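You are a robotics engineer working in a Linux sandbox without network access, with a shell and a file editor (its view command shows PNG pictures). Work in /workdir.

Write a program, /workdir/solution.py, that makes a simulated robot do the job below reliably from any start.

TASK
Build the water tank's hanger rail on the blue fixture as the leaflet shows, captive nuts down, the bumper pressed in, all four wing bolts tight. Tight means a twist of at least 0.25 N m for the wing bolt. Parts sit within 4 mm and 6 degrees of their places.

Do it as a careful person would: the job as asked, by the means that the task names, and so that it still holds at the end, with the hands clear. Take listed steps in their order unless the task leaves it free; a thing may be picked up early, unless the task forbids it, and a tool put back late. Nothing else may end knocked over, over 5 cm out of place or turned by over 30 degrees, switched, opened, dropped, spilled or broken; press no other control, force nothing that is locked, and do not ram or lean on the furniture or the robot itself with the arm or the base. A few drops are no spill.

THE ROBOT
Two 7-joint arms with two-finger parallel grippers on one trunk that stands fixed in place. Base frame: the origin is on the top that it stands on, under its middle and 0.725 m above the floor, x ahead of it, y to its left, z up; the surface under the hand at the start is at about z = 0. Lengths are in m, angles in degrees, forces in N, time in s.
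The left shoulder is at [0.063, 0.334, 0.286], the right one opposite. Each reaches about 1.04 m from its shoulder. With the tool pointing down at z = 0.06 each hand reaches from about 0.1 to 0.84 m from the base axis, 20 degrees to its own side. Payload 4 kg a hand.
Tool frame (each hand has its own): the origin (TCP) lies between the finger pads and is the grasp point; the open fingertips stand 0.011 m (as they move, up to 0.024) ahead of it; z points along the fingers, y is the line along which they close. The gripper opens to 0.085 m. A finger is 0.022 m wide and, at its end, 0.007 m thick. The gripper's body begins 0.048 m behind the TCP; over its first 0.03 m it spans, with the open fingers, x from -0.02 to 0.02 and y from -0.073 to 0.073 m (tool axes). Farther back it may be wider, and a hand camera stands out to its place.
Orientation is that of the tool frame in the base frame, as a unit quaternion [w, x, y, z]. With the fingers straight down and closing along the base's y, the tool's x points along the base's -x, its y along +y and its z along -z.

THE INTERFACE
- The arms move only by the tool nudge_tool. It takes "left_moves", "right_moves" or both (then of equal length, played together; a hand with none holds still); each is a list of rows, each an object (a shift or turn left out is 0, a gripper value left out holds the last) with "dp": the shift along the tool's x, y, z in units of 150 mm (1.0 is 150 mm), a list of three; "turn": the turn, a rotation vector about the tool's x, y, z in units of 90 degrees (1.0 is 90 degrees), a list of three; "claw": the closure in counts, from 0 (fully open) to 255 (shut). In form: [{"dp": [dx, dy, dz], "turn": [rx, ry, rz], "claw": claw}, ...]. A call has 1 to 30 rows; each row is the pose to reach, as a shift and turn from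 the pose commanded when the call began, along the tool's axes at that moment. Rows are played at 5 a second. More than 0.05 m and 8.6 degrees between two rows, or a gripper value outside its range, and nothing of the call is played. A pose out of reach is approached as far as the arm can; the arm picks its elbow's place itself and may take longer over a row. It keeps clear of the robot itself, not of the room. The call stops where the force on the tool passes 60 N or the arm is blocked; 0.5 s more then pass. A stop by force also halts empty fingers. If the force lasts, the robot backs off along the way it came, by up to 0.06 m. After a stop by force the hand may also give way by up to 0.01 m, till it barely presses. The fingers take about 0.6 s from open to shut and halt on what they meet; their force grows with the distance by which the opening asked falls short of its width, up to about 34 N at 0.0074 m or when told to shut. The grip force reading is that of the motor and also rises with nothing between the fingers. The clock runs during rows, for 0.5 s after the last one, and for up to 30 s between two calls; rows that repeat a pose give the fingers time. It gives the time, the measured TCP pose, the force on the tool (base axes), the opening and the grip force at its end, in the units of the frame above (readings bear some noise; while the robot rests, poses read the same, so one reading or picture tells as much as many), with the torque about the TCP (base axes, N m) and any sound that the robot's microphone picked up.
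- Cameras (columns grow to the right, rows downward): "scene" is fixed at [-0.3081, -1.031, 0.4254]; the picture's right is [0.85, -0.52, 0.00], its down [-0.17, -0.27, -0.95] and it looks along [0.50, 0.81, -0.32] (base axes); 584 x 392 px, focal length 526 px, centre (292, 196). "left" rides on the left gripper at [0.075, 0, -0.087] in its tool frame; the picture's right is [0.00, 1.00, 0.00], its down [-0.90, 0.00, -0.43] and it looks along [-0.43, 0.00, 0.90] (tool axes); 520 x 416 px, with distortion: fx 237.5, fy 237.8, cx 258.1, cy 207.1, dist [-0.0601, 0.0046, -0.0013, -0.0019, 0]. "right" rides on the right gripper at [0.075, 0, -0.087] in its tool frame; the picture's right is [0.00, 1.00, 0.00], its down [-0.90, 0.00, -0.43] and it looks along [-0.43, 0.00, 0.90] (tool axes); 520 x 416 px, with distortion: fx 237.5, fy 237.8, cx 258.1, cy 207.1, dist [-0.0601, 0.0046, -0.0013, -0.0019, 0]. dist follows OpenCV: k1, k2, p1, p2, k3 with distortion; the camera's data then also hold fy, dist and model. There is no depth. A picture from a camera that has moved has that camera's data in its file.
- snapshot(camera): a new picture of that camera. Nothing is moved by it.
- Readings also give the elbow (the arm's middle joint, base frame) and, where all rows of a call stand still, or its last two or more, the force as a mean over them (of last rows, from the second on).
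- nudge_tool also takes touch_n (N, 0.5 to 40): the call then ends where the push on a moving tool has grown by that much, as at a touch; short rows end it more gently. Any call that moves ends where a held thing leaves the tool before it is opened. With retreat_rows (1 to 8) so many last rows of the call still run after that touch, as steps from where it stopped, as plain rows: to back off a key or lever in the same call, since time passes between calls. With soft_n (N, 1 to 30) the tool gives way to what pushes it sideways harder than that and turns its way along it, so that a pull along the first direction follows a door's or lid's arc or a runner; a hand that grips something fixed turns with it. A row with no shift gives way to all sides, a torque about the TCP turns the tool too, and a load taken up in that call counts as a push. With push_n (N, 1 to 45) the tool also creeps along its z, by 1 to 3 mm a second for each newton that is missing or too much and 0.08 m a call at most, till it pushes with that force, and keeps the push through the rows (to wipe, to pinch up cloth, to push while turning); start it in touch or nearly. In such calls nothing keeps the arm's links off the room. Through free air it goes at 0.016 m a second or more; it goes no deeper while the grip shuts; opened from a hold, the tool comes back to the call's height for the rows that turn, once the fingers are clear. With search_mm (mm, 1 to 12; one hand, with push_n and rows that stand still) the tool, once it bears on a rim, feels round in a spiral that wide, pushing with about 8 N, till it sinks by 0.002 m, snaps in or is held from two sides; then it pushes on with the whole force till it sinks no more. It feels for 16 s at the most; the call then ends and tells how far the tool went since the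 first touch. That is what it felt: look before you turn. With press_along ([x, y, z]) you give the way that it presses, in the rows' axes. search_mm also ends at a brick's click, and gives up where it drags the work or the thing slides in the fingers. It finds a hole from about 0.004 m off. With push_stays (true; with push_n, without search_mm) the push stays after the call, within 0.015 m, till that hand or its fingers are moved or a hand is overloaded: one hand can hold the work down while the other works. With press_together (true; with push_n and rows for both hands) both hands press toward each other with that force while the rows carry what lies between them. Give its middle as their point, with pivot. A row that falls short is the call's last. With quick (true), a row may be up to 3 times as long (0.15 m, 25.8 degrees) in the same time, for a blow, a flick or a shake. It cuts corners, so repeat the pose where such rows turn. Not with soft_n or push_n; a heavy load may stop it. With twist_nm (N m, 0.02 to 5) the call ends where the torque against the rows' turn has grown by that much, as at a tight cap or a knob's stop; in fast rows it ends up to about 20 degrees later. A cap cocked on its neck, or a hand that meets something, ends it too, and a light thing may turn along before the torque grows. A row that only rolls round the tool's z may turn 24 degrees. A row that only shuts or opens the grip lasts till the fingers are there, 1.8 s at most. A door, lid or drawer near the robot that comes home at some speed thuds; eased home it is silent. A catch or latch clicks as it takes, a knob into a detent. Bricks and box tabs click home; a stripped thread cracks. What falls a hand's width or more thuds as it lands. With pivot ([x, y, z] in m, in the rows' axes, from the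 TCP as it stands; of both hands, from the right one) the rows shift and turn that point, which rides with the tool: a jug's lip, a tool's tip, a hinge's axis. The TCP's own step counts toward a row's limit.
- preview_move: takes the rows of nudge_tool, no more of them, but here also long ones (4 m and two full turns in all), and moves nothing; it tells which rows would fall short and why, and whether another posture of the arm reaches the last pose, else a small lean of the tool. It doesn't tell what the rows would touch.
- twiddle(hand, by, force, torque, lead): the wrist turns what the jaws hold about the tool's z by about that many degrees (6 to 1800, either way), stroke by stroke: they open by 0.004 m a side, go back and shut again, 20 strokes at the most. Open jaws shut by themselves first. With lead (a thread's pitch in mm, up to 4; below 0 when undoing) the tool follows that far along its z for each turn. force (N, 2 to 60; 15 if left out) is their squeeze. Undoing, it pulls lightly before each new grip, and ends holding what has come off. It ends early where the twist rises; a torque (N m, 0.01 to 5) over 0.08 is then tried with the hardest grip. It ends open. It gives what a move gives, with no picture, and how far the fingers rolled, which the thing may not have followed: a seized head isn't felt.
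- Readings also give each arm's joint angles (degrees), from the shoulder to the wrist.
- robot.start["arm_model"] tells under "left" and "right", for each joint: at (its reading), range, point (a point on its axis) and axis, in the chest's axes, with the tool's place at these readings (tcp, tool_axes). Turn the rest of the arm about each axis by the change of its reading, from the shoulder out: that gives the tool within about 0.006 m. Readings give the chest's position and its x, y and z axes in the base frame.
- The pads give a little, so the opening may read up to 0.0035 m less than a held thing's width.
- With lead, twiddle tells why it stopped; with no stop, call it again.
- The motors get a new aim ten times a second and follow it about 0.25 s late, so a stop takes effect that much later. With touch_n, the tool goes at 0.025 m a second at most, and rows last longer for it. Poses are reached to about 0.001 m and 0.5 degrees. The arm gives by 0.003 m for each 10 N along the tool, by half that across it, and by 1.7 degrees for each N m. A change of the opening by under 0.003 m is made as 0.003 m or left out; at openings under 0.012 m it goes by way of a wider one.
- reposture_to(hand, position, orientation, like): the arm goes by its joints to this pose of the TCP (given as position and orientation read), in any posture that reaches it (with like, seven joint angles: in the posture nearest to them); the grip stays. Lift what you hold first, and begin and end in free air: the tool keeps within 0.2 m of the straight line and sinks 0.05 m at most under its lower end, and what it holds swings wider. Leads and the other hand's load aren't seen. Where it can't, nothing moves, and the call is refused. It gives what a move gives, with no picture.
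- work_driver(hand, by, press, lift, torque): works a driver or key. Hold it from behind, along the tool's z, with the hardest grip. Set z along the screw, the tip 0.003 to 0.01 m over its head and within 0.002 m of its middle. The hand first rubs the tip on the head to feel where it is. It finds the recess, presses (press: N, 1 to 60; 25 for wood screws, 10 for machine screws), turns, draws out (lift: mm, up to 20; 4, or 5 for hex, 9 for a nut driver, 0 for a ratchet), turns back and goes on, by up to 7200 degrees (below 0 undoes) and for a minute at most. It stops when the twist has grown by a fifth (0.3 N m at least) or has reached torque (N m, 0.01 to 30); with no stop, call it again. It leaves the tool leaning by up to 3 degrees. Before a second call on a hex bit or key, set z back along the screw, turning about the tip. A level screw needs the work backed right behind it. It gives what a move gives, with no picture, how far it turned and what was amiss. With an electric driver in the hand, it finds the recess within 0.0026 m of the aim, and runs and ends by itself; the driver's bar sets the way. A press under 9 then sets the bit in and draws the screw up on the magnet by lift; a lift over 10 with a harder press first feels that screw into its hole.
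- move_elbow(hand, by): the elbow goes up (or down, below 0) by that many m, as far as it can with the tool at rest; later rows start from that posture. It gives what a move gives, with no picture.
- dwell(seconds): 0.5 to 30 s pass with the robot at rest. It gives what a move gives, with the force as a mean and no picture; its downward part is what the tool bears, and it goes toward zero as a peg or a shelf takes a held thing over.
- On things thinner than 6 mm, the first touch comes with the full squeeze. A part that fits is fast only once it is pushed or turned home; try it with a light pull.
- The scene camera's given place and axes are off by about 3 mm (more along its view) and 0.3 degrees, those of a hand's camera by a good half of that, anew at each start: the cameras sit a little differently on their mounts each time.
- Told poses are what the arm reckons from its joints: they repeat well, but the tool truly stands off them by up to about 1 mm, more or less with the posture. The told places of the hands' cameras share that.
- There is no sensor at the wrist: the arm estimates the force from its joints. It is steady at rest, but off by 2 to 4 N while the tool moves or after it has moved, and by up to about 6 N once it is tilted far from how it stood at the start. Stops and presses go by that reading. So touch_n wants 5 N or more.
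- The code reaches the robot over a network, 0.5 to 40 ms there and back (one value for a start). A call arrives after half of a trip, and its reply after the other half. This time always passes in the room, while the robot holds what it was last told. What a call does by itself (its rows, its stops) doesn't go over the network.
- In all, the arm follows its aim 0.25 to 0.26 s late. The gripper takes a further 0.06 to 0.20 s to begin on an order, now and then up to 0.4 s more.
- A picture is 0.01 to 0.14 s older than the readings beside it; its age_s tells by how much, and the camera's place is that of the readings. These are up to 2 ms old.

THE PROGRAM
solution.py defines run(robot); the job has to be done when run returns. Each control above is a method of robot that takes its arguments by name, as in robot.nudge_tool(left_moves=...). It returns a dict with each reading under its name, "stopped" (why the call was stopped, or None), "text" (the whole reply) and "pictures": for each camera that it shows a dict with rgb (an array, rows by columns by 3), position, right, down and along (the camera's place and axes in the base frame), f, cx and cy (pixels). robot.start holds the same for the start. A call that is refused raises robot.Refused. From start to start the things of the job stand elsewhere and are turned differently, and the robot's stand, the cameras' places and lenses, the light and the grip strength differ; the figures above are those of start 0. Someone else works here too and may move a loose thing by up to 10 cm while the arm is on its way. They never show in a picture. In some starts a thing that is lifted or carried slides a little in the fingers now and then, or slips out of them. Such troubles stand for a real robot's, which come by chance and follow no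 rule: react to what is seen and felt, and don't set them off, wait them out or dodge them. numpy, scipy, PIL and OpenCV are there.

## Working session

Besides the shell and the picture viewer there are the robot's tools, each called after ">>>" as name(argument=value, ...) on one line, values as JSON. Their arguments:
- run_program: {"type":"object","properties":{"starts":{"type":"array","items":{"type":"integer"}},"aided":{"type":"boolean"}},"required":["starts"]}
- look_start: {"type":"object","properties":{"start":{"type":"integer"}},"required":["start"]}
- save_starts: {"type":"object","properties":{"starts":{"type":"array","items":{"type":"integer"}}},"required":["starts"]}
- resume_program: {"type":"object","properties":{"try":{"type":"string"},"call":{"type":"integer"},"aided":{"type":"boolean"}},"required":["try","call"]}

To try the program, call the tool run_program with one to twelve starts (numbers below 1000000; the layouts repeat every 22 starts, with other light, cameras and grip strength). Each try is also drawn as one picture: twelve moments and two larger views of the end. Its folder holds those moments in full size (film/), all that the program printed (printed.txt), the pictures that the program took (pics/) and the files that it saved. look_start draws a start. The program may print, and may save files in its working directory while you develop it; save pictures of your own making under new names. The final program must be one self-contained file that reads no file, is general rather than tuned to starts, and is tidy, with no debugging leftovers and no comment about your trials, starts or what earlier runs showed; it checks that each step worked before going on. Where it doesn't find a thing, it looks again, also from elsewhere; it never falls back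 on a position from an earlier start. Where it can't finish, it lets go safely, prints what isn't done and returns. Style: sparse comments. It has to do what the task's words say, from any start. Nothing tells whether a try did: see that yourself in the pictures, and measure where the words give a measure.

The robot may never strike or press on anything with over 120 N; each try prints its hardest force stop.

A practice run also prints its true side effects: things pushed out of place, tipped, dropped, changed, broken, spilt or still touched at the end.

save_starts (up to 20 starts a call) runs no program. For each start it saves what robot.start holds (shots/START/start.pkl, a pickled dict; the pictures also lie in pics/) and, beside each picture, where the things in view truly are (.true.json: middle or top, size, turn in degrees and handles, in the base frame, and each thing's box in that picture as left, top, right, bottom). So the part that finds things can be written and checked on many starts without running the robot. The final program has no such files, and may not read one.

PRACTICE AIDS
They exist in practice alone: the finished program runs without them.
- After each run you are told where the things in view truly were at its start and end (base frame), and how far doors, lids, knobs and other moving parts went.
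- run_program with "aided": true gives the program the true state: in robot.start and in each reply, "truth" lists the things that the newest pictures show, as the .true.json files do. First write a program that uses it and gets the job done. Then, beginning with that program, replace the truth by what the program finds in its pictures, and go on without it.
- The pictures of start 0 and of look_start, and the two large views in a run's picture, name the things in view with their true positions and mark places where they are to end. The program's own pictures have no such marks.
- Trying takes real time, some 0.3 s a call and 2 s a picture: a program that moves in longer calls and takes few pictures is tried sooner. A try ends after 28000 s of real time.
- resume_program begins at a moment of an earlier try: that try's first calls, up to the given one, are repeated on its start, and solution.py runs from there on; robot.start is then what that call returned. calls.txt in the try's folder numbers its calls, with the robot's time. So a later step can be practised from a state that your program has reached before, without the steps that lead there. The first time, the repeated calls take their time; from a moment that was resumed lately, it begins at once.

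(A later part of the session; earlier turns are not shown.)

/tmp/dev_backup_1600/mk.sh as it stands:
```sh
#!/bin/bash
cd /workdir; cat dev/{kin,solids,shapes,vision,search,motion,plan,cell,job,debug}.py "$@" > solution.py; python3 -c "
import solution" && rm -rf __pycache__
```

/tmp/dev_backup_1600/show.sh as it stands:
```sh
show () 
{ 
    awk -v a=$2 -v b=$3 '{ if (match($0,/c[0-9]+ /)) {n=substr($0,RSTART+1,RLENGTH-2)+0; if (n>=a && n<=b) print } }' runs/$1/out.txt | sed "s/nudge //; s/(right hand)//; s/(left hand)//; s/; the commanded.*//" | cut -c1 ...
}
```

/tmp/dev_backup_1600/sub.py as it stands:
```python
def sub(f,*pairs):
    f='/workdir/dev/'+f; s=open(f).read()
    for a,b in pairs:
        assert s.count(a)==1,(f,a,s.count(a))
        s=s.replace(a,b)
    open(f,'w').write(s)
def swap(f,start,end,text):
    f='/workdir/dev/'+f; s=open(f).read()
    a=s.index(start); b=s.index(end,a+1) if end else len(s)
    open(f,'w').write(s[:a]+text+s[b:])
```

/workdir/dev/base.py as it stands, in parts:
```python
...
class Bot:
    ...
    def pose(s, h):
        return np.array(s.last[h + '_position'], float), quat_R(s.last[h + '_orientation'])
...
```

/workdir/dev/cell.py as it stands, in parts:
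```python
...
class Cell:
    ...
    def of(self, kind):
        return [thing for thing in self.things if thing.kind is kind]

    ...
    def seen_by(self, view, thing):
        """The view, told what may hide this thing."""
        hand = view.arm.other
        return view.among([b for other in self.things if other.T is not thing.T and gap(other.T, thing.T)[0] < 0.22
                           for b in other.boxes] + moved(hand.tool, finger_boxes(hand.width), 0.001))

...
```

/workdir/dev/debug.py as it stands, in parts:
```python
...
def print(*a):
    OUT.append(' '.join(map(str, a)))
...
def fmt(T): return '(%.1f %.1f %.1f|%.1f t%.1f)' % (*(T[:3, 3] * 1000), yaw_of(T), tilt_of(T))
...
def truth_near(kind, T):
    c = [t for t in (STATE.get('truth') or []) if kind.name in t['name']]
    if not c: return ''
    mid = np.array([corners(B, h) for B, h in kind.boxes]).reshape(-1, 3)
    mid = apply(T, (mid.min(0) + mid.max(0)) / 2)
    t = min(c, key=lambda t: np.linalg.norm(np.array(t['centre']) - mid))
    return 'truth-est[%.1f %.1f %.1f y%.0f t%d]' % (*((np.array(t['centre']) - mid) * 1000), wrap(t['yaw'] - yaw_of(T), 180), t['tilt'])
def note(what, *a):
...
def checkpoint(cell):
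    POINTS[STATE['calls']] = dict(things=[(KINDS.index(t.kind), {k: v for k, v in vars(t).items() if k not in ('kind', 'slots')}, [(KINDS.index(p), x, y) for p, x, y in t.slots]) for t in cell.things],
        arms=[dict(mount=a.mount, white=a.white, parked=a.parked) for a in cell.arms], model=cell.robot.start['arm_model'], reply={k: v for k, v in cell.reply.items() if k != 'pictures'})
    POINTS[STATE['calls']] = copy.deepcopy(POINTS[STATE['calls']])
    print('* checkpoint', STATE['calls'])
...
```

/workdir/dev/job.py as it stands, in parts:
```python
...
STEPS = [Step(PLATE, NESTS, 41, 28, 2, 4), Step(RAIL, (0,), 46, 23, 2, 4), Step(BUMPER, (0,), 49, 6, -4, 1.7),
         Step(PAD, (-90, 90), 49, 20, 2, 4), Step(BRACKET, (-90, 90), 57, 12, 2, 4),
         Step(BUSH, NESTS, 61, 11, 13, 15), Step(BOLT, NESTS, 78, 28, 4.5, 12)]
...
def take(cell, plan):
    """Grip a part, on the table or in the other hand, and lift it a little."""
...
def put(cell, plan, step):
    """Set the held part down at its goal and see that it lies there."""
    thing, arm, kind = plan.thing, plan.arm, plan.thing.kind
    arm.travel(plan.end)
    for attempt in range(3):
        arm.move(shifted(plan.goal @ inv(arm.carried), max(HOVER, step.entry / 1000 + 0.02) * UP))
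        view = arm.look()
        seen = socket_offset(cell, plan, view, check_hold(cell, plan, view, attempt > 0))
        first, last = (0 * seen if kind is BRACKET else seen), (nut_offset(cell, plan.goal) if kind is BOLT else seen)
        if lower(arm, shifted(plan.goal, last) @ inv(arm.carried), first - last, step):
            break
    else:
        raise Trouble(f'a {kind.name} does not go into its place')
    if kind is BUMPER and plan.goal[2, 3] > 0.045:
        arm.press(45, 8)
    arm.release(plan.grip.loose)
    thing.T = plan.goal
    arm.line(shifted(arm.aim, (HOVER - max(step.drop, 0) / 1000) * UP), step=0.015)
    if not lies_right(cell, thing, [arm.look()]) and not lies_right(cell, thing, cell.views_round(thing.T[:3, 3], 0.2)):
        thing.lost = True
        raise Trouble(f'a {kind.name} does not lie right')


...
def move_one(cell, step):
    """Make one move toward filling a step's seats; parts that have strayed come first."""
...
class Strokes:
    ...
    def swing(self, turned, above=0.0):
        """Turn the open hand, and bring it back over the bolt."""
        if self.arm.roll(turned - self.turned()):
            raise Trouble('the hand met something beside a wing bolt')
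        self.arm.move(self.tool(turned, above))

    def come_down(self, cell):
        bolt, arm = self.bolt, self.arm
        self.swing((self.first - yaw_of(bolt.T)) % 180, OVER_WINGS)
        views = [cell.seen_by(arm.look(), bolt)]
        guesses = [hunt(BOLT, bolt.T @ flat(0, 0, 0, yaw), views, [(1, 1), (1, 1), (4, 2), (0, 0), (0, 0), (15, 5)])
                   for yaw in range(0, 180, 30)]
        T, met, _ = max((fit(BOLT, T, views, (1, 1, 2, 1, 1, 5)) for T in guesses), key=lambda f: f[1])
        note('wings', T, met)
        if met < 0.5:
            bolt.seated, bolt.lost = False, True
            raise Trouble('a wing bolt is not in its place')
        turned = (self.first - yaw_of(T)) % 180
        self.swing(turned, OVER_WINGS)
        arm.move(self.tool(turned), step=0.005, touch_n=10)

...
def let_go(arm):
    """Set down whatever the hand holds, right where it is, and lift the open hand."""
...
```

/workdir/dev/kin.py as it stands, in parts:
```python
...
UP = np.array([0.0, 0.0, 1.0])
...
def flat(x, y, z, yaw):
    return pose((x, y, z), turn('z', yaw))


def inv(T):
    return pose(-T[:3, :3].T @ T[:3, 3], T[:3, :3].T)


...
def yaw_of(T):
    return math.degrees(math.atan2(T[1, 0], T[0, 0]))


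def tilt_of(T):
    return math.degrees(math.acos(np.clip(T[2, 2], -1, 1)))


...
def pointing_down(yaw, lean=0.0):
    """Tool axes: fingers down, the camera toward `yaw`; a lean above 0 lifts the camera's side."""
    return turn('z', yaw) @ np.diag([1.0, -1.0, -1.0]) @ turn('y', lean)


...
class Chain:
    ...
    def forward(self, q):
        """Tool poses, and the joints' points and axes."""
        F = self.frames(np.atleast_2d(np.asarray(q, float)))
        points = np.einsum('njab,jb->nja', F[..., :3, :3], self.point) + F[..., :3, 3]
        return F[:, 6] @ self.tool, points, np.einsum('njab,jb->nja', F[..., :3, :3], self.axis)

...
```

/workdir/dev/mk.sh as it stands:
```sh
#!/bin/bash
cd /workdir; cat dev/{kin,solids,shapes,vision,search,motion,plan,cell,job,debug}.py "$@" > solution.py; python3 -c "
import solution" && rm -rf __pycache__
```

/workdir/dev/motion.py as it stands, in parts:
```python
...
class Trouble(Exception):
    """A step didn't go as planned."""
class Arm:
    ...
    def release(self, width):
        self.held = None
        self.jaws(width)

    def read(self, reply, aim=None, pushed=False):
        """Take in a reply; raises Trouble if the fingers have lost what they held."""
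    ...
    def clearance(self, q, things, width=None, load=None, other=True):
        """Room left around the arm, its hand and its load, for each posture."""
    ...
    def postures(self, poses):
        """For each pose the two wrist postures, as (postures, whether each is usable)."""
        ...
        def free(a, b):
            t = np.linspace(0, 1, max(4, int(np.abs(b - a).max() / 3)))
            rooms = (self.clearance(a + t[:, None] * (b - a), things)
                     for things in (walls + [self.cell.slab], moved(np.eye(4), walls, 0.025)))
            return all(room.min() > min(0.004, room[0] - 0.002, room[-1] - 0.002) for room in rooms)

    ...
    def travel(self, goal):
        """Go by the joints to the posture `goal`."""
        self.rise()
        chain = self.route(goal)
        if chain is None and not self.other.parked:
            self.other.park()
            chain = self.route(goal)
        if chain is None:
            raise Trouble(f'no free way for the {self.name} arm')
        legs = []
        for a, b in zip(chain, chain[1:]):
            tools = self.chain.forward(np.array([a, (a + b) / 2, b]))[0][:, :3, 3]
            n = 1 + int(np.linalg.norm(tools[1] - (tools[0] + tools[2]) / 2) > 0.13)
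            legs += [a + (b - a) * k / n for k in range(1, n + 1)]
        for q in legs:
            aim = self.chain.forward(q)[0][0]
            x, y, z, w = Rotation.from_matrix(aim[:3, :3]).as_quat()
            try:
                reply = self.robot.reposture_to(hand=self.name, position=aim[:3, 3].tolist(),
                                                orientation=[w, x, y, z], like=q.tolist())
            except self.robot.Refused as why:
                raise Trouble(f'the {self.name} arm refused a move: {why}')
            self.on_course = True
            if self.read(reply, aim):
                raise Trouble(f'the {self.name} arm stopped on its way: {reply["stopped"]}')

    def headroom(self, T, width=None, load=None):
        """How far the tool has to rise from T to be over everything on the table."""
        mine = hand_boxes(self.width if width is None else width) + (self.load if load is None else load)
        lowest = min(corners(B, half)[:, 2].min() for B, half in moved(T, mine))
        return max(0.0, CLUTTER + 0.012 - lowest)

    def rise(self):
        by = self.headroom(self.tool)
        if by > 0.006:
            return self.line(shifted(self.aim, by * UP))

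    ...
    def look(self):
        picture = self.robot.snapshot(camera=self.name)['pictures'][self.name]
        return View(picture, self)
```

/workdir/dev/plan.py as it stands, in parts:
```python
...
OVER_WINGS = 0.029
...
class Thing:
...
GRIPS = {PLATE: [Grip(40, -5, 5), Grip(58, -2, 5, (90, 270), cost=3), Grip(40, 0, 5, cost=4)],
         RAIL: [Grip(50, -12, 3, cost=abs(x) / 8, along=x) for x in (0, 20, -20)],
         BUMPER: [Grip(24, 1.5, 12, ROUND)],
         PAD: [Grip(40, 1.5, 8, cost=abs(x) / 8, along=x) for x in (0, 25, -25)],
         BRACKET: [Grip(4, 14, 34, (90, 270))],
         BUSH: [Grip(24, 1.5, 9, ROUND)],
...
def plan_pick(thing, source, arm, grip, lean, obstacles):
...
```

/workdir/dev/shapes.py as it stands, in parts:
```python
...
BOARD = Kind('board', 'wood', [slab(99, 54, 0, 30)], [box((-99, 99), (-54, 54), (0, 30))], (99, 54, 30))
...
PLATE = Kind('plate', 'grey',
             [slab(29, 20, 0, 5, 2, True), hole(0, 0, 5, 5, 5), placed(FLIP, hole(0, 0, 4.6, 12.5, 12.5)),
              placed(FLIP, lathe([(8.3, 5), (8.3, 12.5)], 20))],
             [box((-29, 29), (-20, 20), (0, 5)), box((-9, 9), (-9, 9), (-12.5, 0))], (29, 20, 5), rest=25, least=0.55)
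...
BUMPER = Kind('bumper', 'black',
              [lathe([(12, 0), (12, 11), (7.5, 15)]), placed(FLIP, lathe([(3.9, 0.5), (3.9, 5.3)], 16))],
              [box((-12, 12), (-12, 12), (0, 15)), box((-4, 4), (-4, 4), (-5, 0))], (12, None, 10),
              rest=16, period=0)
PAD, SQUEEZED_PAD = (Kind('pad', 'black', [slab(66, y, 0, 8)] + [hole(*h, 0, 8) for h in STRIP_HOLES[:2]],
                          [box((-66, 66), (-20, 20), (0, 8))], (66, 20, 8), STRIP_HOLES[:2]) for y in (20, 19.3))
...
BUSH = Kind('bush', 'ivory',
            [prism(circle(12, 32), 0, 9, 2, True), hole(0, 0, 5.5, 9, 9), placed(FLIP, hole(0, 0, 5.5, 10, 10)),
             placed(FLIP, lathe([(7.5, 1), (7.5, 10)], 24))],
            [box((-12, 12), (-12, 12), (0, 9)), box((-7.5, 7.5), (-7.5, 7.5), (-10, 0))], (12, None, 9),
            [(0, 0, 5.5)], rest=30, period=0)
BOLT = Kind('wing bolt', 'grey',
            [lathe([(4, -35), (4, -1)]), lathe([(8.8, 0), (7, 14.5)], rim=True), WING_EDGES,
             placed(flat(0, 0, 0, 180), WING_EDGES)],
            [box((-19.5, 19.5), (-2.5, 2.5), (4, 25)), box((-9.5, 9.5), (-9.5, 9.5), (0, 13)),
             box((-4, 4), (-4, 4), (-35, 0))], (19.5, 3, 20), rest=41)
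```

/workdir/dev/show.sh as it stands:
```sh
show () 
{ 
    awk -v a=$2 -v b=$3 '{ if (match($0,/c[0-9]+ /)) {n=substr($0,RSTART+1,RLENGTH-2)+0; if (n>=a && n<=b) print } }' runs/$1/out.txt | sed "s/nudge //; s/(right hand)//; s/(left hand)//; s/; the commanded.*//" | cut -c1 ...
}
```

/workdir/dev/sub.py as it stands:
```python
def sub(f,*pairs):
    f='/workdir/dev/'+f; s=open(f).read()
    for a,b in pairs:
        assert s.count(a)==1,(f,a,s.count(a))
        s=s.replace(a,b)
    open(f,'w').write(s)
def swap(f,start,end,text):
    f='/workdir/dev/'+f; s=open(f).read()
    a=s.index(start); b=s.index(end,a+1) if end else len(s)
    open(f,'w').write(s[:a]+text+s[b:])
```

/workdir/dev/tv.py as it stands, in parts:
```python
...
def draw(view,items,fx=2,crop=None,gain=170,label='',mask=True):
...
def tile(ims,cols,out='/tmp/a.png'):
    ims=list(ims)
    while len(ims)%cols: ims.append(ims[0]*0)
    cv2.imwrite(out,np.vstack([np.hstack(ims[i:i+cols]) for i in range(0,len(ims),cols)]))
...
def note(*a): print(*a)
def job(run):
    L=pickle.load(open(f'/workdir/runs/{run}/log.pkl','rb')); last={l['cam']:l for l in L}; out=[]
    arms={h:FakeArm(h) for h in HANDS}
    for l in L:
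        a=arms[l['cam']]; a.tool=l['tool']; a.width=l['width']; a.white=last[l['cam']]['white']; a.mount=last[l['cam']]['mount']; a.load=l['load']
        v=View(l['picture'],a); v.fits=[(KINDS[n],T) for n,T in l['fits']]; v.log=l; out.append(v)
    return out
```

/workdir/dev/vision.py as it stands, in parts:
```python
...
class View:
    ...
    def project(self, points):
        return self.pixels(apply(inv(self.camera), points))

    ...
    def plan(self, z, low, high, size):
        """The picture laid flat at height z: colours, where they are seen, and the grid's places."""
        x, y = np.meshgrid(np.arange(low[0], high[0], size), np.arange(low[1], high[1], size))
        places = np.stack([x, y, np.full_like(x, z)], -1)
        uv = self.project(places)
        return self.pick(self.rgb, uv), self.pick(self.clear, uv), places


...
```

```bash
cd /workdir; . dev/show.sh; show 040_start113 204 206 210; grep -H "heard: \(pop\|snap\)" runs/03[346]*/out.txt runs/040*/out.txt | sed 's/runs\///; s/\/out.txt//; s/ m\[.*heard/ heard/' | cut -c1-140; cat > /tmp/t.py <<'E'
exec(open('/workdir/dev/tv.py').read())
V=job('040_start113'); ims=[]
for p,y in ((110,-139.7),(111,-229.7),(112,-49.7),(113,-49.7),(114,-319.7)):
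    v=V[p]; t=min((t for t in v.log['truth'] if 'bolt' in t['name']),key=lambda t:abs(t['centre'][1]*1000-y))
    T=flat(*t['centre'][:2],0.078,t['yaw']); print(t)
    ims.append(draw(v,[(BOLT,T)],3,(v.project(T[:3,3]),150,150),mask=False))
tile(ims,3)
E
python3 /tmp/t.py
```

```text
  c204 t449 l {'push_n': 45} p[210.6, -186.0, 87.9] f[-5.0, 15.0, 44.0] m[0.6, -0.11, -0.14] w0.0 g25  heard: snap
  c205 t451 l  p[210.4, -185.3, 108.9] f[-1.0, 1.0, -1.0] m[-0.02, -0.02, -0.15] w0.0 g27  
* [c205 p39] plan pad left lean -22 grip 40 from (429.5 138.6 0.0|71.9 t0.0) to (210.2 -94.7 49.0|90.1 t0.0) cost 5.1
  c206 t452 l  p[210.4, -185.3, 108.5] f[-1.0, 1.0, -1.0] m[0.02, -0.03, -0.1] w56.8 g0  
033_start12:  c244 t602 nudge r {'push_n': 45} p[209.1, 216.3, 73.3] f[-3.0, -15.0, 45.0] heard: snap
033_start9:  c165 t369 nudge r {'push_n': 45} p[210.6, 216.4, 73.4] f[-3.0, -16.0, 46.0] heard: snap
034_start101:  c177 t387 nudge r {'push_n': 45} p[211.3, -184.3, 74.4] f[0.0, -6.0, 45.0] heard: snap
034_start102:  c165 t378 nudge r {'touch_n': 8} p[210.3, 214.3, 75.2] f[0.0, 0.0, 1.0] heard: snap
034_start103:  c177 t397 nudge r {'push_n': 45} p[212.2, -182.8, 76.7] f[-2.0, -1.0, 45.0] heard: snap
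034_start104:  c169 t387 nudge r {'push_n': 45} p[213.8, 215.2, 75.1] f[-5.0, -13.0, 45.0] heard: snap
036_start101:  c206 t486 nudge r {'push_n': 45} p[212.8, -183.2, 74.5] f[-1.0, -4.0, 47.0] heard: snap
036_start102:  c179 t425 nudge r {'push_n': 45} p[211.0, 216.6, 73.4] f[-4.0, -17.0, 45.0] heard: snap
040_start113:  c183 t405 nudge r {'push_n': 10, 'search_mm': 4} p[210.1, -183.5, 76.0] f[1.0, -4.0, -7.0] heard: snap
040_start113:  c185 t409 nudge r  p[210.6, -183.1, 75.6] f[1.0, -1.0, -4.0] heard: pop
040_start113:  c204 t449 nudge l {'push_n': 45} p[210.6, -186.0, 87.9] f[-5.0, 15.0, 44.0] heard: snap
040_start114:  c193 t462 nudge r {'push_n': 45} p[209.5, 217.0, 72.3] f[-7.0, -15.0, 46.0] heard: snap
{'name': 'wing bolt', 'centre': [0.21, -0.14, 0.073], 'size': [0.039, 0.019, 0.06], 'yaw': -15.0, 'tilt': 0, 'foot_top_z': [0.043, 0.103]}
{'name': 'wing bolt', 'centre': [0.211, -0.229, 0.073], 'size': [0.039, 0.019, 0.06], 'yaw': -14.0, 'tilt': 0, 'foot_top_z': [0.043, 0.103]}
{'name': 'wing bolt', 'centre': [0.211, -0.14, 0.064], 'size': [0.039, 0.019, 0.06], 'yaw': -73.0, 'tilt': 0, 'foot_top_z': [0.034, 0.094]}
{'name': 'wing bolt', 'centre': [0.211, -0.14, 0.064], 'size': [0.039, 0.019, 0.06], 'yaw': -73.0, 'tilt': 0, 'foot_top_z': [0.034, 0.094]}
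{'name': 'wing bolt', 'centre': [0.21, -0.321, 0.073], 'size': [0.039, 0.019, 0.06], 'yaw': 0.0, 'tilt': 0, 'foot_top_z': [0.043, 0.103]}
```

View /tmp/a.png

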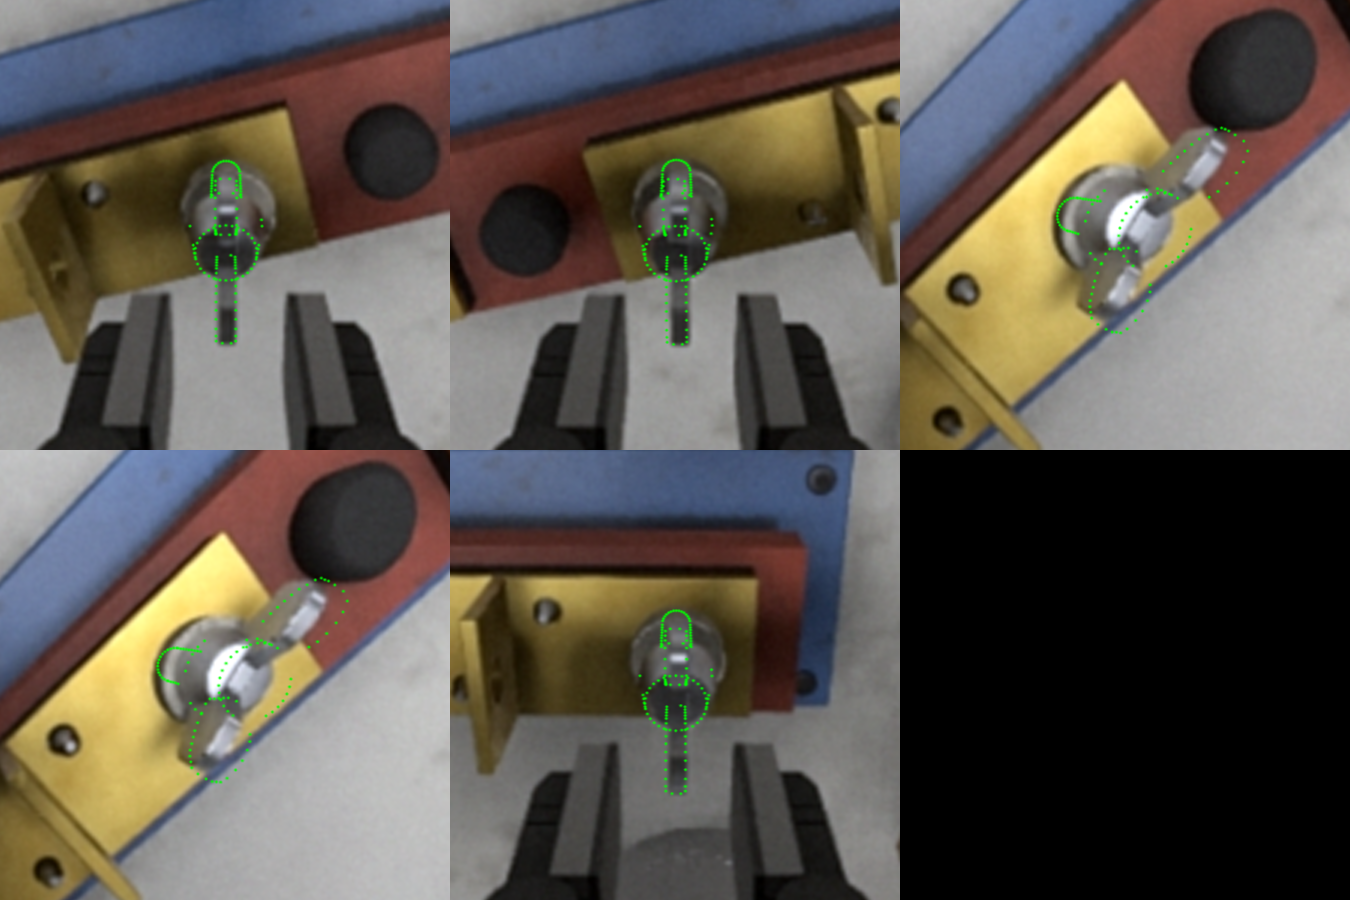

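```bash
cd /workdir; python3 - <<'E'
exec(open('/workdir/dev/sub.py').read())
sub('job.py',("""        self.swing((self.first - yaw_of(bolt.T)) % 180, OVER_WINGS)
        views = [cell.seen_by(arm.look(), bolt)]
""","""        views = []
        for turned in (130, 50):
            self.swing(turned, OVER_WINGS)
            views.append(cell.seen_by(arm.look(), bolt))
"""),
("    if kind is BUMPER and plan.goal[2, 3] > 0.045:\n","    if kind is BUMPER and plan.goal[2, 3] > 0.045 and not thing.finished:\n"))
E
dev/mk.sh; grep -H "\] relay" runs/*/out.txt | sed 's/runs\///; s/\/out.txt//' | cut -c1-170; ls runs/*/points.pkl | tail -30 | tr '\n' ' '
```

```text
033_start7:* [c132 p26] relay anchor plate right lean 0 grip 40 from (135.8 376.4 4.8|86.4 t180.0) to (210.5 80.0 41.0|89.9 t0.0) cost 3.3
033_start7:* [c153 p30] relay anchor plate right lean 0 grip 40 from (135.5 375.7 4.3|86.3 t180.0) to (210.5 80.0 41.0|89.9 t0.0) cost 3.3
033_start7:* [c175 p34] relay anchor plate right lean 0 grip 40 from (135.2 376.6 5.2|86.2 t180.0) to (210.5 80.0 41.0|89.9 t0.0) cost 2.5
033_start7:* [c197 p38] relay anchor plate right lean 0 grip 40 from (135.4 376.1 4.8|86.3 t180.0) to (210.5 80.0 41.0|89.9 t0.0) cost 3.3
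033_start7:* [c219 p42] relay anchor plate right lean 0 grip 40 from (135.3 375.7 5.0|86.2 t180.0) to (210.5 80.0 41.0|89.9 t0.0) cost 2.5
033_start7:* [c241 p46] relay anchor plate right lean 0 grip 40 from (135.5 375.7 5.0|86.2 t180.0) to (210.5 80.0 41.0|89.9 t0.0) cost 3.3
033_start7:* [c263 p50] relay anchor plate right lean 0 grip 40 from (135.4 376.4 4.8|86.1 t180.0) to (210.5 80.0 41.0|89.9 t0.0) cost 3.3
033_start7:* [c285 p54] relay anchor plate right lean 0 grip 40 from (135.7 376.2 5.3|86.1 t180.0) to (210.5 80.0 41.0|89.9 t0.0) cost 3.3
033_start7:* [c307 p58] relay anchor plate right lean 0 grip 40 from (135.0 376.3 4.6|86.2 t180.0) to (210.5 80.0 41.0|89.9 t0.0) cost 2.5
033_start7:* [c329 p62] relay anchor plate right lean 0 grip 40 from (135.2 376.4 5.0|86.1 t180.0) to (210.5 80.0 41.0|89.9 t0.0) cost 2.5
034_start101:* [c216 p41] relay pad right lean 0 grip 40 from (376.7 -62.7 7.6|80.3 t180.0) to (209.9 -94.3 49.0|-89.9 t0.0) cost 0.8
034_start101:* [c250 p48] relay pad left lean 37 grip 40 from (376.4 -62.8 7.6|80.5 t180.0) to (210.1 -274.3 49.0|-89.9 t0.0) cost 4.6
034_start101:* [c347 p65] relay pad left lean -12 grip 40 from (292.1 -123.8 7.6|100.7 t180.0) to (210.1 -274.3 49.0|90.1 t0.0) cost 1.5
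runs/025_start9/points.pkl runs/026_start0/points.pkl runs/026_start1/points.pkl runs/026_start2/points.pkl runs/026_start3/points.pkl runs/027_start2/points.pkl runs/027_start3/points.pkl runs/027_start4/points.pkl runs/027_start6/points.pkl runs/028_start6/points.pkl runs/029_start6/points.pkl runs/030_start6/points.pkl runs/031_start6/points.pkl runs/032_start6/points.pkl runs/033_start10/points.pkl runs/033_start12/points.pkl runs/033_start7/points.pkl runs/033_start9/points.pkl runs/034_start101/points.pkl runs/034_start102/points.pkl runs/034_start103/points.pkl runs/034_start104/points.pkl runs/035_start0/points.pkl runs/036_start101/points.pkl runs/036_start102/points.pkl runs/037_start101/points.pkl runs/038_start101/points.pkl runs/039_start101/points.pkl runs/040_start113/points.pkl runs/040_start114/points.pkl 
```

```bash
cd /workdir; cat > dev/flip.py <<'E'

ORDER = (PLATE, BUSH, BUMPER, PAD)
def flip(cell, thing, rng):
    y = cell.fixture.T[1, 3]
    for _ in range(200):
        p = np.array([rng.uniform(0.1, 0.4), y + rng.uniform(-0.4, 0.4), 0])
        if cell.free(Thing(thing.kind, flat(*p[:2], 0.02, 90)), thing, 0.025): break
    obstacles = cell.obstacles(thing)
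    picks = [plan_pick(thing, thing.T, arm, GRIPS[thing.kind][0], lean, obstacles) for lean in (44, -44, 37, -37, 22, -22, 0) for arm in cell.arms]
    for z in (0.09, 0.13, 0.17):
      for pick in filter(None, picks):
        arm = pick.arm
        tools = [pose(p + z * UP, pointing_down(yaw, lean * side)) for yaw in range(0, 360, 30) for lean in (90, 105, 120, 135, 150) for side in (1, -1)]
        q, usable = arm.postures(tools)
        for i, j in zip(*np.nonzero(usable)):
            if tilt_of(tools[i] @ inv(pick.hold)) > 148 and arm.clearance(q[i, j], obstacles, 0.06, [], False)[0] > 0.01:
                take(cell, pick); arm.travel(q[i, j]); arm.release(arm.width + 0.02); thing.lost = True
                print('* FLIPPED', thing.kind.name, fmt(thing.T)); arm.rise(); return
    print('* NOFLIP', thing.kind.name)
def build(cell):
    global seats
    rng = np.random.default_rng(int(abs(cell.of(BOARD)[0].T[0, 3]) * 1e7))
    for kind in ORDER:
        step = next(s for s in STEPS if s.kind is kind)
        thing = cell.of(kind)[0]
        for t in cell.of(kind)[1:]: t.seated = True
        home = flat(*thing.T[:3, 3], yaw_of(thing.T))
        seats = lambda cell, step: [home]
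        try:
            flip(cell, thing, rng)
            for _ in range(7):
                if thing.seated: break
                checkpoint(cell)
                try: move_one(cell, step)
                except Trouble as why:
                    note('TROUBLE', why)
                    for arm in cell.arms:
                        if arm.held: let_go(arm)
        except (Stuck, Trouble) as why: note('STUCK', why)
        print('* RESULT', kind.name, thing.seated)
        for arm in cell.arms: let_go(arm)
E
dev/mk.sh dev/flip.py
```

```text
(no output)
```

>>> run_program(starts=[115,116], aided=true)

```text
start 115: the program ran to its end; ended at 384 s after 139 calls; force stops 0; side effects: none; picture: runs/041_start115/film.png
truly, at the start (base frame, m): welded anchor plate middle [0.14, 0.171, 0.021], turned -85.0 degrees; welded anchor plate middle [0.147, 0.081, 0.021], turned -85.0 degrees; welded anchor plate middle [0.219, 0.177, 0.021], turned -85.0 degrees; welded anchor plate middle [0.226, 0.087, 0.021], turned -85.0 degrees; channel rail middle [0.314, -0.168, 0.009], turned -85.0 degrees; rubber pad middle [0.328, 0.1, 0.004], turned -92.0 degrees; strap bracket middle [0.338, -0.482, 0.017], turned -92.0 degrees; rubber pad middle [0.44, 0.152, 0.004], turned -88.0 degrees; strap bracket middle [0.417, -0.499, 0.017], turned -109.0 degrees; flanged bush middle [0.139, -0.437, 0.03], turned -78.0 degrees; flanged bush middle [0.15, -0.49, 0.03], turned -78.0 degrees; flanged bush middle [0.161, -0.543, 0.03], turned -78.0 degrees; flanged bush middle [0.172, -0.596, 0.03], turned -78.0 degrees; wing bolt middle [0.2, -0.425, 0.036], turned -78.0 degrees; wing bolt middle [0.211, -0.478, 0.036], turned -78.0 degrees; wing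 bolt middle [0.222, -0.531, 0.036], turned -78.0 degrees
truly, at the end (base frame, m): welded anchor plate middle [0.14, 0.171, 0.021], turned -85.0 degrees; welded anchor plate middle [0.147, 0.081, 0.021], turned -85.0 degrees; welded anchor plate middle [0.219, 0.177, 0.021], turned -85.0 degrees; welded anchor plate middle [0.226, 0.086, 0.021], turned -85.0 degrees; channel rail middle [0.314, -0.168, 0.009], turned -85.0 degrees; rubber pad middle [0.328, 0.1, 0.004], turned -92.0 degrees; strap bracket middle [0.338, -0.482, 0.017], turned -92.0 degrees; rubber pad middle [0.44, 0.152, 0.004], turned -88.0 degrees; strap bracket middle [0.417, -0.499, 0.017], turned -109.0 degrees; flanged bush middle [0.139, -0.437, 0.03], turned -78.0 degrees; flanged bush middle [0.15, -0.49, 0.03], turned -79.0 degrees; flanged bush middle [0.161, -0.543, 0.03], turned -79.0 degrees; flanged bush middle [0.171, -0.595, 0.03], turned -87.0 degrees; wing bolt middle [0.2, -0.424, 0.036], turned -79.0 degrees; wing bolt middle [0.211, -0.477, 0.036], turned -79.0 degrees; wing bolt middle [0.222, -0.53, 0.036], turned -79.0 degrees
ot done: 1 x plate not in place; 1 x rail not in place; 2 x bracket not in place; 4 x wing bolt not in place; 1 x bumper not pressed in; 4 x wing bolt not tight

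start 116: the program ran to its end; ended at 304 s after 122 calls; force stops 0; side effects: none; picture: runs/041_start116/film.png
truly, at the start (base frame, m): welded anchor plate middle [0.102, 0.577, 0.021], turned -62.0 degrees; welded anchor plate middle [0.144, 0.498, 0.021], turned -62.0 degrees; welded anchor plate middle [0.173, 0.615, 0.021], turned -62.0 degrees; welded anchor plate middle [0.215, 0.535, 0.021], turned -62.0 degrees; channel rail middle [0.314, 0.252, 0.009], turned -95.0 degrees; rubber pad middle [0.328, 0.542, 0.004], turned -85.0 degrees; strap bracket middle [0.312, -0.045, 0.017], turned -104.0 degrees; rubber pad middle [0.397, 0.537, 0.004], turned -93.0 degrees; strap bracket middle [0.435, -0.096, 0.017], turned -77.0 degrees; flanged bush middle [0.173, -0.023, 0.03], turned -108.0 degrees; flanged bush middle [0.156, -0.074, 0.03], turned -108.0 degrees; flanged bush middle [0.14, -0.125, 0.03], turned -108.0 degrees; flanged bush middle [0.123, -0.177, 0.03], turned -108.0 degrees; wing bolt middle [0.232, -0.042, 0.036], turned -108.0 degrees; wing bolt middle [0.215, -0.093, 0.036], turned -108.0 degrees; wing bolt middle [0.199, -0.144, 0.036], turned -108.0 degrees
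truly, at the end (base frame, m): welded anchor plate middle [0.102, 0.577, 0.021], turned -62.0 degrees; welded anchor plate middle [0.144, 0.498, 0.021], turned -62.0 degrees; welded anchor plate middle [0.173, 0.615, 0.021], turned -62.0 degrees; welded anchor plate middle [0.214, 0.535, 0.021], turned -62.0 degrees; channel rail middle [0.314, 0.252, 0.009], turned -95.0 degrees; rubber pad middle [0.328, 0.541, 0.004], turned -85.0 degrees; strap bracket middle [0.312, -0.045, 0.017], turned -104.0 degrees; rubber pad middle [0.397, 0.537, 0.004], turned -93.0 degrees; strap bracket middle [0.435, -0.096, 0.017], turned -77.0 degrees; flanged bush middle [0.174, -0.021, 0.03], turned -108.0 degrees; flanged bush middle [0.157, -0.072, 0.03], turned -108.0 degrees; flanged bush middle [0.14, -0.123, 0.03], turned -108.0 degrees; flanged bush middle [0.124, -0.174, 0.03], turned -102.0 degrees; wing bolt middle [0.233, -0.04, 0.036], turned -108.0 degrees; wing bolt middle [0.216, -0.091, 0.036], turned -108.0 degrees; wing bolt middle [0.199, -0.143, 0.036], turned -108.0 degrees
n place; 1 x bumper not in place; 1 x pad not in place; 2 x bracket not in place; 4 x wing bolt not in place; 1 x bumper not pressed in; 4 x wing bolt not tight
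```

```bash
cd /workdir; for d in runs/041*; do echo == $d; grep "^\*\|Error\|REFUSED" $d/out.txt | grep -v "refit\|checkpoint\|short\|suspect\|light" | sed 's/truth-est//; s/^\* //' | cut -c1-160; done
```

```text
== runs/041_start115
  c60 reposture_to REFUSED it found no way there; nothing moved
[c60 p14] STUCK the right arm refused a move: it found no way there; nothing moved
RESULT plate False
NOFLIP bush
[c64 p14] plan bush right lean 0 grip 24 from (169.7 -596.0 30.0|101.4 t0.0) to (169.7 -596.0 30.0|86.4 t0.0) cost 1.1
[c83 p16] searched -0.0002
RESULT bush True
NOFLIP bumper
[c89 p17] plan bumper right lean 0 grip 24 from (302.7 -626.8 16.0|0.0 t0.0) to (302.7 -626.8 16.0|-15.0 t0.0) cost 0.3
[c105 p19] searched -0.0001
RESULT bumper True
NOFLIP pad
[c132 p26] found pad (441.1 150.6 0.4|92.2 t0.0) met 0.99 views 3 [-1.1 1.4 -0.4 y-0 t0]
RESULT pad True
== runs/041_start116
  c56 reposture_to REFUSED it found no way there; nothing moved
[c56 p14] STUCK the left arm refused a move: it found no way there; nothing moved
RESULT plate False
NOFLIP bush
[c60 p14] plan bush left lean 0 grip 24 from (122.0 -175.9 30.0|71.9 t0.0) to (122.0 -175.9 30.0|71.9 t0.0) cost 1.3
[c77 p16] searched -0.0006
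RESULT bush True
  c96 reposture_to REFUSED it found no way there; nothing moved
[c96 p18] STUCK the left arm refused a move: it found no way there; nothing moved
RESULT bumper False
  c111 reposture_to REFUSED it found no way there; nothing moved
[c111 p19] STUCK the left arm refused a move: it found no way there; nothing moved
RESULT pad False
```

```bash
cd /workdir; python3 - <<'E'
exec(open('/workdir/dev/sub.py').read())
swap('motion.py',"        legs = []\n","    def headroom(",'''        for a, b in zip(chain, chain[1:]):
            self.leg(a, b)

    def leg(self, a, b, splits=3):
        """Go from one posture to the next, in shorter legs where the tool would swing far out or sag."""
        t = np.linspace(0, 1, 9)[:, None]
        tools = self.chain.forward(a + t * (b - a))[0]
        path, aim = tools[:, :3, 3], tools[-1]
        bulge = np.linalg.norm(path - (1 - t) * path[0] - t * path[-1], axis=1).max()
        if not splits or bulge < 0.13 and path[:, 2].min() > path[[0, -1], 2].min() - 0.03:
            x, y, z, w = Rotation.from_matrix(aim[:3, :3]).as_quat()
            with contextlib.suppress(self.robot.Refused):
                reply = self.robot.reposture_to(hand=self.name, position=aim[:3, 3].tolist(),
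                                                orientation=[w, x, y, z], like=b.tolist())
                self.on_course = True
                if self.read(reply, aim):
                    raise Trouble(f'the {self.name} arm stopped on its way: {reply["stopped"]}')
                return
        if not splits:
            raise Trouble(f'the {self.name} arm refused a move')
        self.leg(a, (a + b) / 2, splits - 1)
        self.leg((a + b) / 2, b, splits - 1)

''')
sub('flip.py',("for z in (0.09, 0.13, 0.17):","for z, least in itertools.product((0.09, 0.13, 0.17), (148, 130)):"),("> 148 and","> least and"),("(44, -44, 37, -37, 22, -22, 0)","(52, -52, 44, -44, 37, -37, 30, -30, 22, -22, 0)"),
("    for _ in range(200):\n        p = np.array([rng.uniform(0.1, 0.4), y + rng.uniform(-0.4, 0.4), 0])\n        if cell.free(Thing(thing.kind, flat(*p[:2], 0.02, 90)), thing, 0.025): break\n","    for _ in range(200):\n        p = np.array([rng.uniform(0.15, 0.42), y + rng.uniform(-0.4, 0.4), 0])\n        if cell.free(Thing(thing.kind, flat(*p[:2], 0.03, 90)), thing, 0.012): break\n    else: print('* nofree')\n"),
("    print('* NOFLIP', thing.kind.name)","    if tries: return flip(cell, thing, rng, tries - 1)\n    print('* NOFLIP', thing.kind.name)"),("def flip(cell, thing, rng):","def flip(cell, thing, rng, tries=5):"))
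E
dev/mk.sh dev/flip.py
```

```text
(no output)
```

>>> run_program(starts=[115,116], aided=true)

```text
start 115: the program ran to its end; ended at 1150 s after 387 calls; force stops 0; side effects: none; picture: runs/042_start115/film.png
truly, at the start (base frame, m): welded anchor plate middle [0.14, 0.171, 0.021], turned -85.0 degrees; welded anchor plate middle [0.147, 0.081, 0.021], turned -85.0 degrees; welded anchor plate middle [0.219, 0.177, 0.021], turned -85.0 degrees; welded anchor plate middle [0.226, 0.087, 0.021], turned -85.0 degrees; channel rail middle [0.314, -0.168, 0.009], turned -85.0 degrees; rubber pad middle [0.328, 0.1, 0.004], turned -92.0 degrees; strap bracket middle [0.338, -0.482, 0.017], turned -92.0 degrees; rubber pad middle [0.44, 0.152, 0.004], turned -88.0 degrees; strap bracket middle [0.417, -0.499, 0.017], turned -109.0 degrees; flanged bush middle [0.139, -0.437, 0.03], turned -78.0 degrees; flanged bush middle [0.15, -0.49, 0.03], turned -78.0 degrees; flanged bush middle [0.161, -0.543, 0.03], turned -78.0 degrees; flanged bush middle [0.172, -0.596, 0.03], turned -78.0 degrees; wing bolt middle [0.2, -0.425, 0.036], turned -78.0 degrees; wing bolt middle [0.211, -0.478, 0.036], turned -78.0 degrees; wing bolt middle [0.222, -0.531, 0.036], turned -78.0 degrees
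truly, at the end (base frame, m): welded anchor plate middle [0.144, 0.17, 0.021], turned -83.0 degrees; welded anchor plate middle [0.155, 0.08, 0.021], turned -83.0 degrees; welded anchor plate middle [0.223, 0.179, 0.021], turned -83.0 degrees; welded anchor plate middle [0.353, -0.364, 0.009], turned 8.0 degrees; channel rail middle [0.314, -0.168, 0.009], turned -85.0 degrees; rubber pad middle [0.328, 0.1, 0.004], turned -92.0 degrees; strap bracket middle [0.338, -0.482, 0.017], turned -92.0 degrees; rubber pad middle [0.44, 0.152, 0.004], turned -88.0 degrees; strap bracket middle [0.417, -0.499, 0.017], turned -109.0 degrees; flanged bush middle [0.14, -0.437, 0.03], turned -78.0 degrees; flanged bush middle [0.15, -0.49, 0.03], turned -78.0 degrees; flanged bush middle [0.161, -0.543, 0.03], turned -78.0 degrees; flanged bush middle [0.173, -0.596, 0.03], turned -74.0 degrees; wing bolt middle [0.2, -0.425, 0.036], turned -78.0 degrees; wing bolt middle [0.211, -0.478, 0.036], turned -78.0 degrees; wing bolt middle [0.222, -0.53, 0.036], turned -78.0 degrees
in place; 1 x rail not in place; 2 x bracket not in place; 1 x bush not in place; 4 x wing bolt not in place; 1 x bumper not pressed in; 4 x wing bolt not tight

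start 116: the program ran to its end; ended at 400 s after 145 calls; force stops 0; side effects: none; picture: runs/042_start116/film.png
truly, at the start (base frame, m): welded anchor plate middle [0.102, 0.577, 0.021], turned -62.0 degrees; welded anchor plate middle [0.144, 0.498, 0.021], turned -62.0 degrees; welded anchor plate middle [0.173, 0.615, 0.021], turned -62.0 degrees; welded anchor plate middle [0.215, 0.535, 0.021], turned -62.0 degrees; channel rail middle [0.314, 0.252, 0.009], turned -95.0 degrees; rubber pad middle [0.328, 0.542, 0.004], turned -85.0 degrees; strap bracket middle [0.312, -0.045, 0.017], turned -104.0 degrees; rubber pad middle [0.397, 0.537, 0.004], turned -93.0 degrees; strap bracket middle [0.435, -0.096, 0.017], turned -77.0 degrees; flanged bush middle [0.173, -0.023, 0.03], turned -108.0 degrees; flanged bush middle [0.156, -0.074, 0.03], turned -108.0 degrees; flanged bush middle [0.14, -0.125, 0.03], turned -108.0 degrees; flanged bush middle [0.123, -0.177, 0.03], turned -108.0 degrees; wing bolt middle [0.232, -0.042, 0.036], turned -108.0 degrees; wing bolt middle [0.215, -0.093, 0.036], turned -108.0 degrees; wing bolt middle [0.199, -0.144, 0.036], turned -108.0 degrees
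truly, at the end (base frame, m): welded anchor plate middle [0.102, 0.577, 0.021], turned -62.0 degrees; welded anchor plate middle [0.144, 0.498, 0.021], turned -62.0 degrees; welded anchor plate middle [0.173, 0.615, 0.021], turned -62.0 degrees; channel rail middle [0.314, 0.252, 0.009], turned -95.0 degrees; strap bracket middle [0.312, -0.045, 0.017], turned -104.0 degrees; rubber pad middle [0.397, 0.537, 0.004], turned -93.0 degrees; strap bracket middle [0.435, -0.096, 0.017], turned -77.0 degrees; flanged bush middle [0.173, -0.023, 0.03], turned -108.0 degrees; flanged bush middle [0.156, -0.074, 0.03], turned -108.0 degrees; flanged bush middle [0.14, -0.125, 0.03], turned -108.0 degrees; flanged bush middle [0.123, -0.177, 0.03], turned -108.0 degrees; wing bolt middle [0.232, -0.042, 0.036], turned -108.0 degrees; wing bolt middle [0.215, -0.093, 0.036], turned -108.0 degrees; wing bolt middle [0.199, -0.144, 0.036], turned -108.0 degrees; wing bolt middle [0.182, -0.196, 0.036], turned -108.0 degrees; rubber bumper middle [0.348, -0.187, 0.021], turned 7.0 degrees
 in place; 1 x pad not in place; 2 x bracket not in place; 1 x bush not in place; 4 x wing bolt not in place; 1 x bumper not pressed in; 4 x wing bolt not tight
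```

```bash
cd /workdir; cat > dev/all.sh <<'E'
#!/bin/bash
for d in /workdir/runs/$1*; do echo == $(basename $d); grep "^\*\|Error\|REFUSED" $d/out.txt | grep -v "refit\|checkpoint\|short \|suspect\|light" | sed 's/truth-est//; s/^\* //; s/ cost.*//' | cut -c1-${2:-150}; done
E
chmod +x dev/all.sh; dev/all.sh 042
```

```text
== 042_start115
FLIPPED plate (332.9 -430.9 137.4|120.0 t133.9)
[c87 p20] found plate (310.4 -401.0 6.7|6.2 t173.4) met 0.88 views 3 [0.6 -0.4 0.6 y1 t173]
[c87 p20] plan plate right lean -37 grip 58 from (310.4 -401.0 6.7|6.2 t173.4) to (370.0 164.5 342.6|180.0 t38.0)
[c87 p20] relay plate left lean -22 grip 40 from (310.4 -401.0 6.7|6.2 t173.4) to (226.6 86.4 25.0|94.3 t0.0)
[c100 p21] TROUBLE no free way for the right arm
[c121 p27] found plate (310.1 -402.0 6.7|6.1 t173.4) met 0.87 views 3 [0.9 -0.4 0.5 y-0 t173]
[c121 p27] plan plate right lean -44 grip 58 from (310.1 -402.0 6.7|6.1 t173.4) to (370.0 164.7 342.5|180.0 t31.0)
[c121 p27] relay plate left lean 0 grip 40 from (310.1 -402.0 6.7|6.1 t173.4) to (226.6 86.4 25.0|94.3 t0.0)
[c135 p28] TROUBLE no free way for the right arm
[c156 p34] found plate (310.1 -402.3 7.4|6.4 t172.6) met 0.90 views 3 [0.9 -0.2 -0.1 y1 t173]
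[c156 p34] plan plate right lean -52 grip 58 from (310.1 -402.3 7.4|6.4 t172.6) to (384.7 158.5 338.6|120.0 t38.0)
[c156 p34] relay plate left lean -22 grip 40 from (310.1 -402.3 7.4|6.4 t172.6) to (226.6 86.4 25.0|-85.7 t0.0)
[c161 p35] TROUBLE a plate is not where it should be
[c182 p41] found plate (352.1 -363.8 4.8|7.7 t178.0) met 0.86 views 3 [0.9 -0.3 0.4 y0 t180]
RESULT plate False
[c198 p42] STUCK no free way for the right arm
RESULT bush False
FLIPPED bumper (284.8 100.9 143.6|-24.5 t142.0)
[c244 p49] found bumper (255.0 22.0 12.7|-173.2 t89.2) met 0.93 views 3 
[c264 p55] found bumper (250.2 32.7 13.0|118.7 t90.6) met 0.97 views 3 
[c264 p55] plan bumper left lean -90 grip 8 from (250.2 32.7 13.0|118.7 t90.6) to (385.4 -158.9 341.8|-30.0 t0.0)
[c264 p55] relay bumper right lean 0 grip 24 from (250.2 32.7 13.0|118.7 t90.6) to (302.3 -626.8 16.0|-30.0 t0.0)
[c274 p56] TROUBLE the fingers missed a bumper
[c295 p62] found bumper (274.7 24.8 12.5|100.2 t89.2) met 0.93 views 3 
[c295 p62] plan bumper left lean 80 grip 8 from (274.7 24.8 12.5|100.2 t89.2) to (388.9 160.9 252.3|30.0 t10.0)
[c295 p62] relay bumper right lean 12 grip 24 from (274.7 24.8 12.5|100.2 t89.2) to (302.3 -626.8 16.0|-135.0 t0.0)
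  c321 reposture_to REFUSED it found no way there; nothing moved
  c321 reposture_to REFUSED it found no way there; nothing moved
  c321 reposture_to REFUSED it found no way there; nothing moved
  c321 reposture_to REFUSED it found no way there; nothing moved
[c322 p64] BACK the left arm has no pose to go to
[c326 p65] SLID bumper 0.0028 0.0411
[c329 p65] searched -0.0022
[c332 p66] TROUBLE the left arm has no pose to go to
[c354 p72] found bumper (304.6 -628.0 16.0|-102.5 t0.0) met 1.00 views 3 
RESULT bumper True
NOFLIP pad
[c377 p78] found pad (441.2 150.6 1.0|92.2 t0.0) met 0.99 views 3 [-1.2 1.4 -1.0 y-0 t0]
RESULT pad True
== 042_start116
[c57 p14] STUCK no free way for the left arm
RESULT plate False
[c66 p14] STUCK no free way for the right arm
RESULT bush False
  c81 reposture_to REFUSED it found no way there; nothing moved
FLIPPED bumper (338.6 -155.8 143.3|155.5 t142.1)
[c111 p21] found bumper (423.4 29.6 7.1|51.2 t28.0) met 0.99 views 3 
[c111 p21] plan bumper left lean -12 grip 24 from (423.4 29.6 7.1|51.2 t28.0) to (348.2 -186.3 16.0|-15.0 t0.0)
RESULT bumper True
[c135 p24] STUCK no free way for the left arm
RESULT pad False
```

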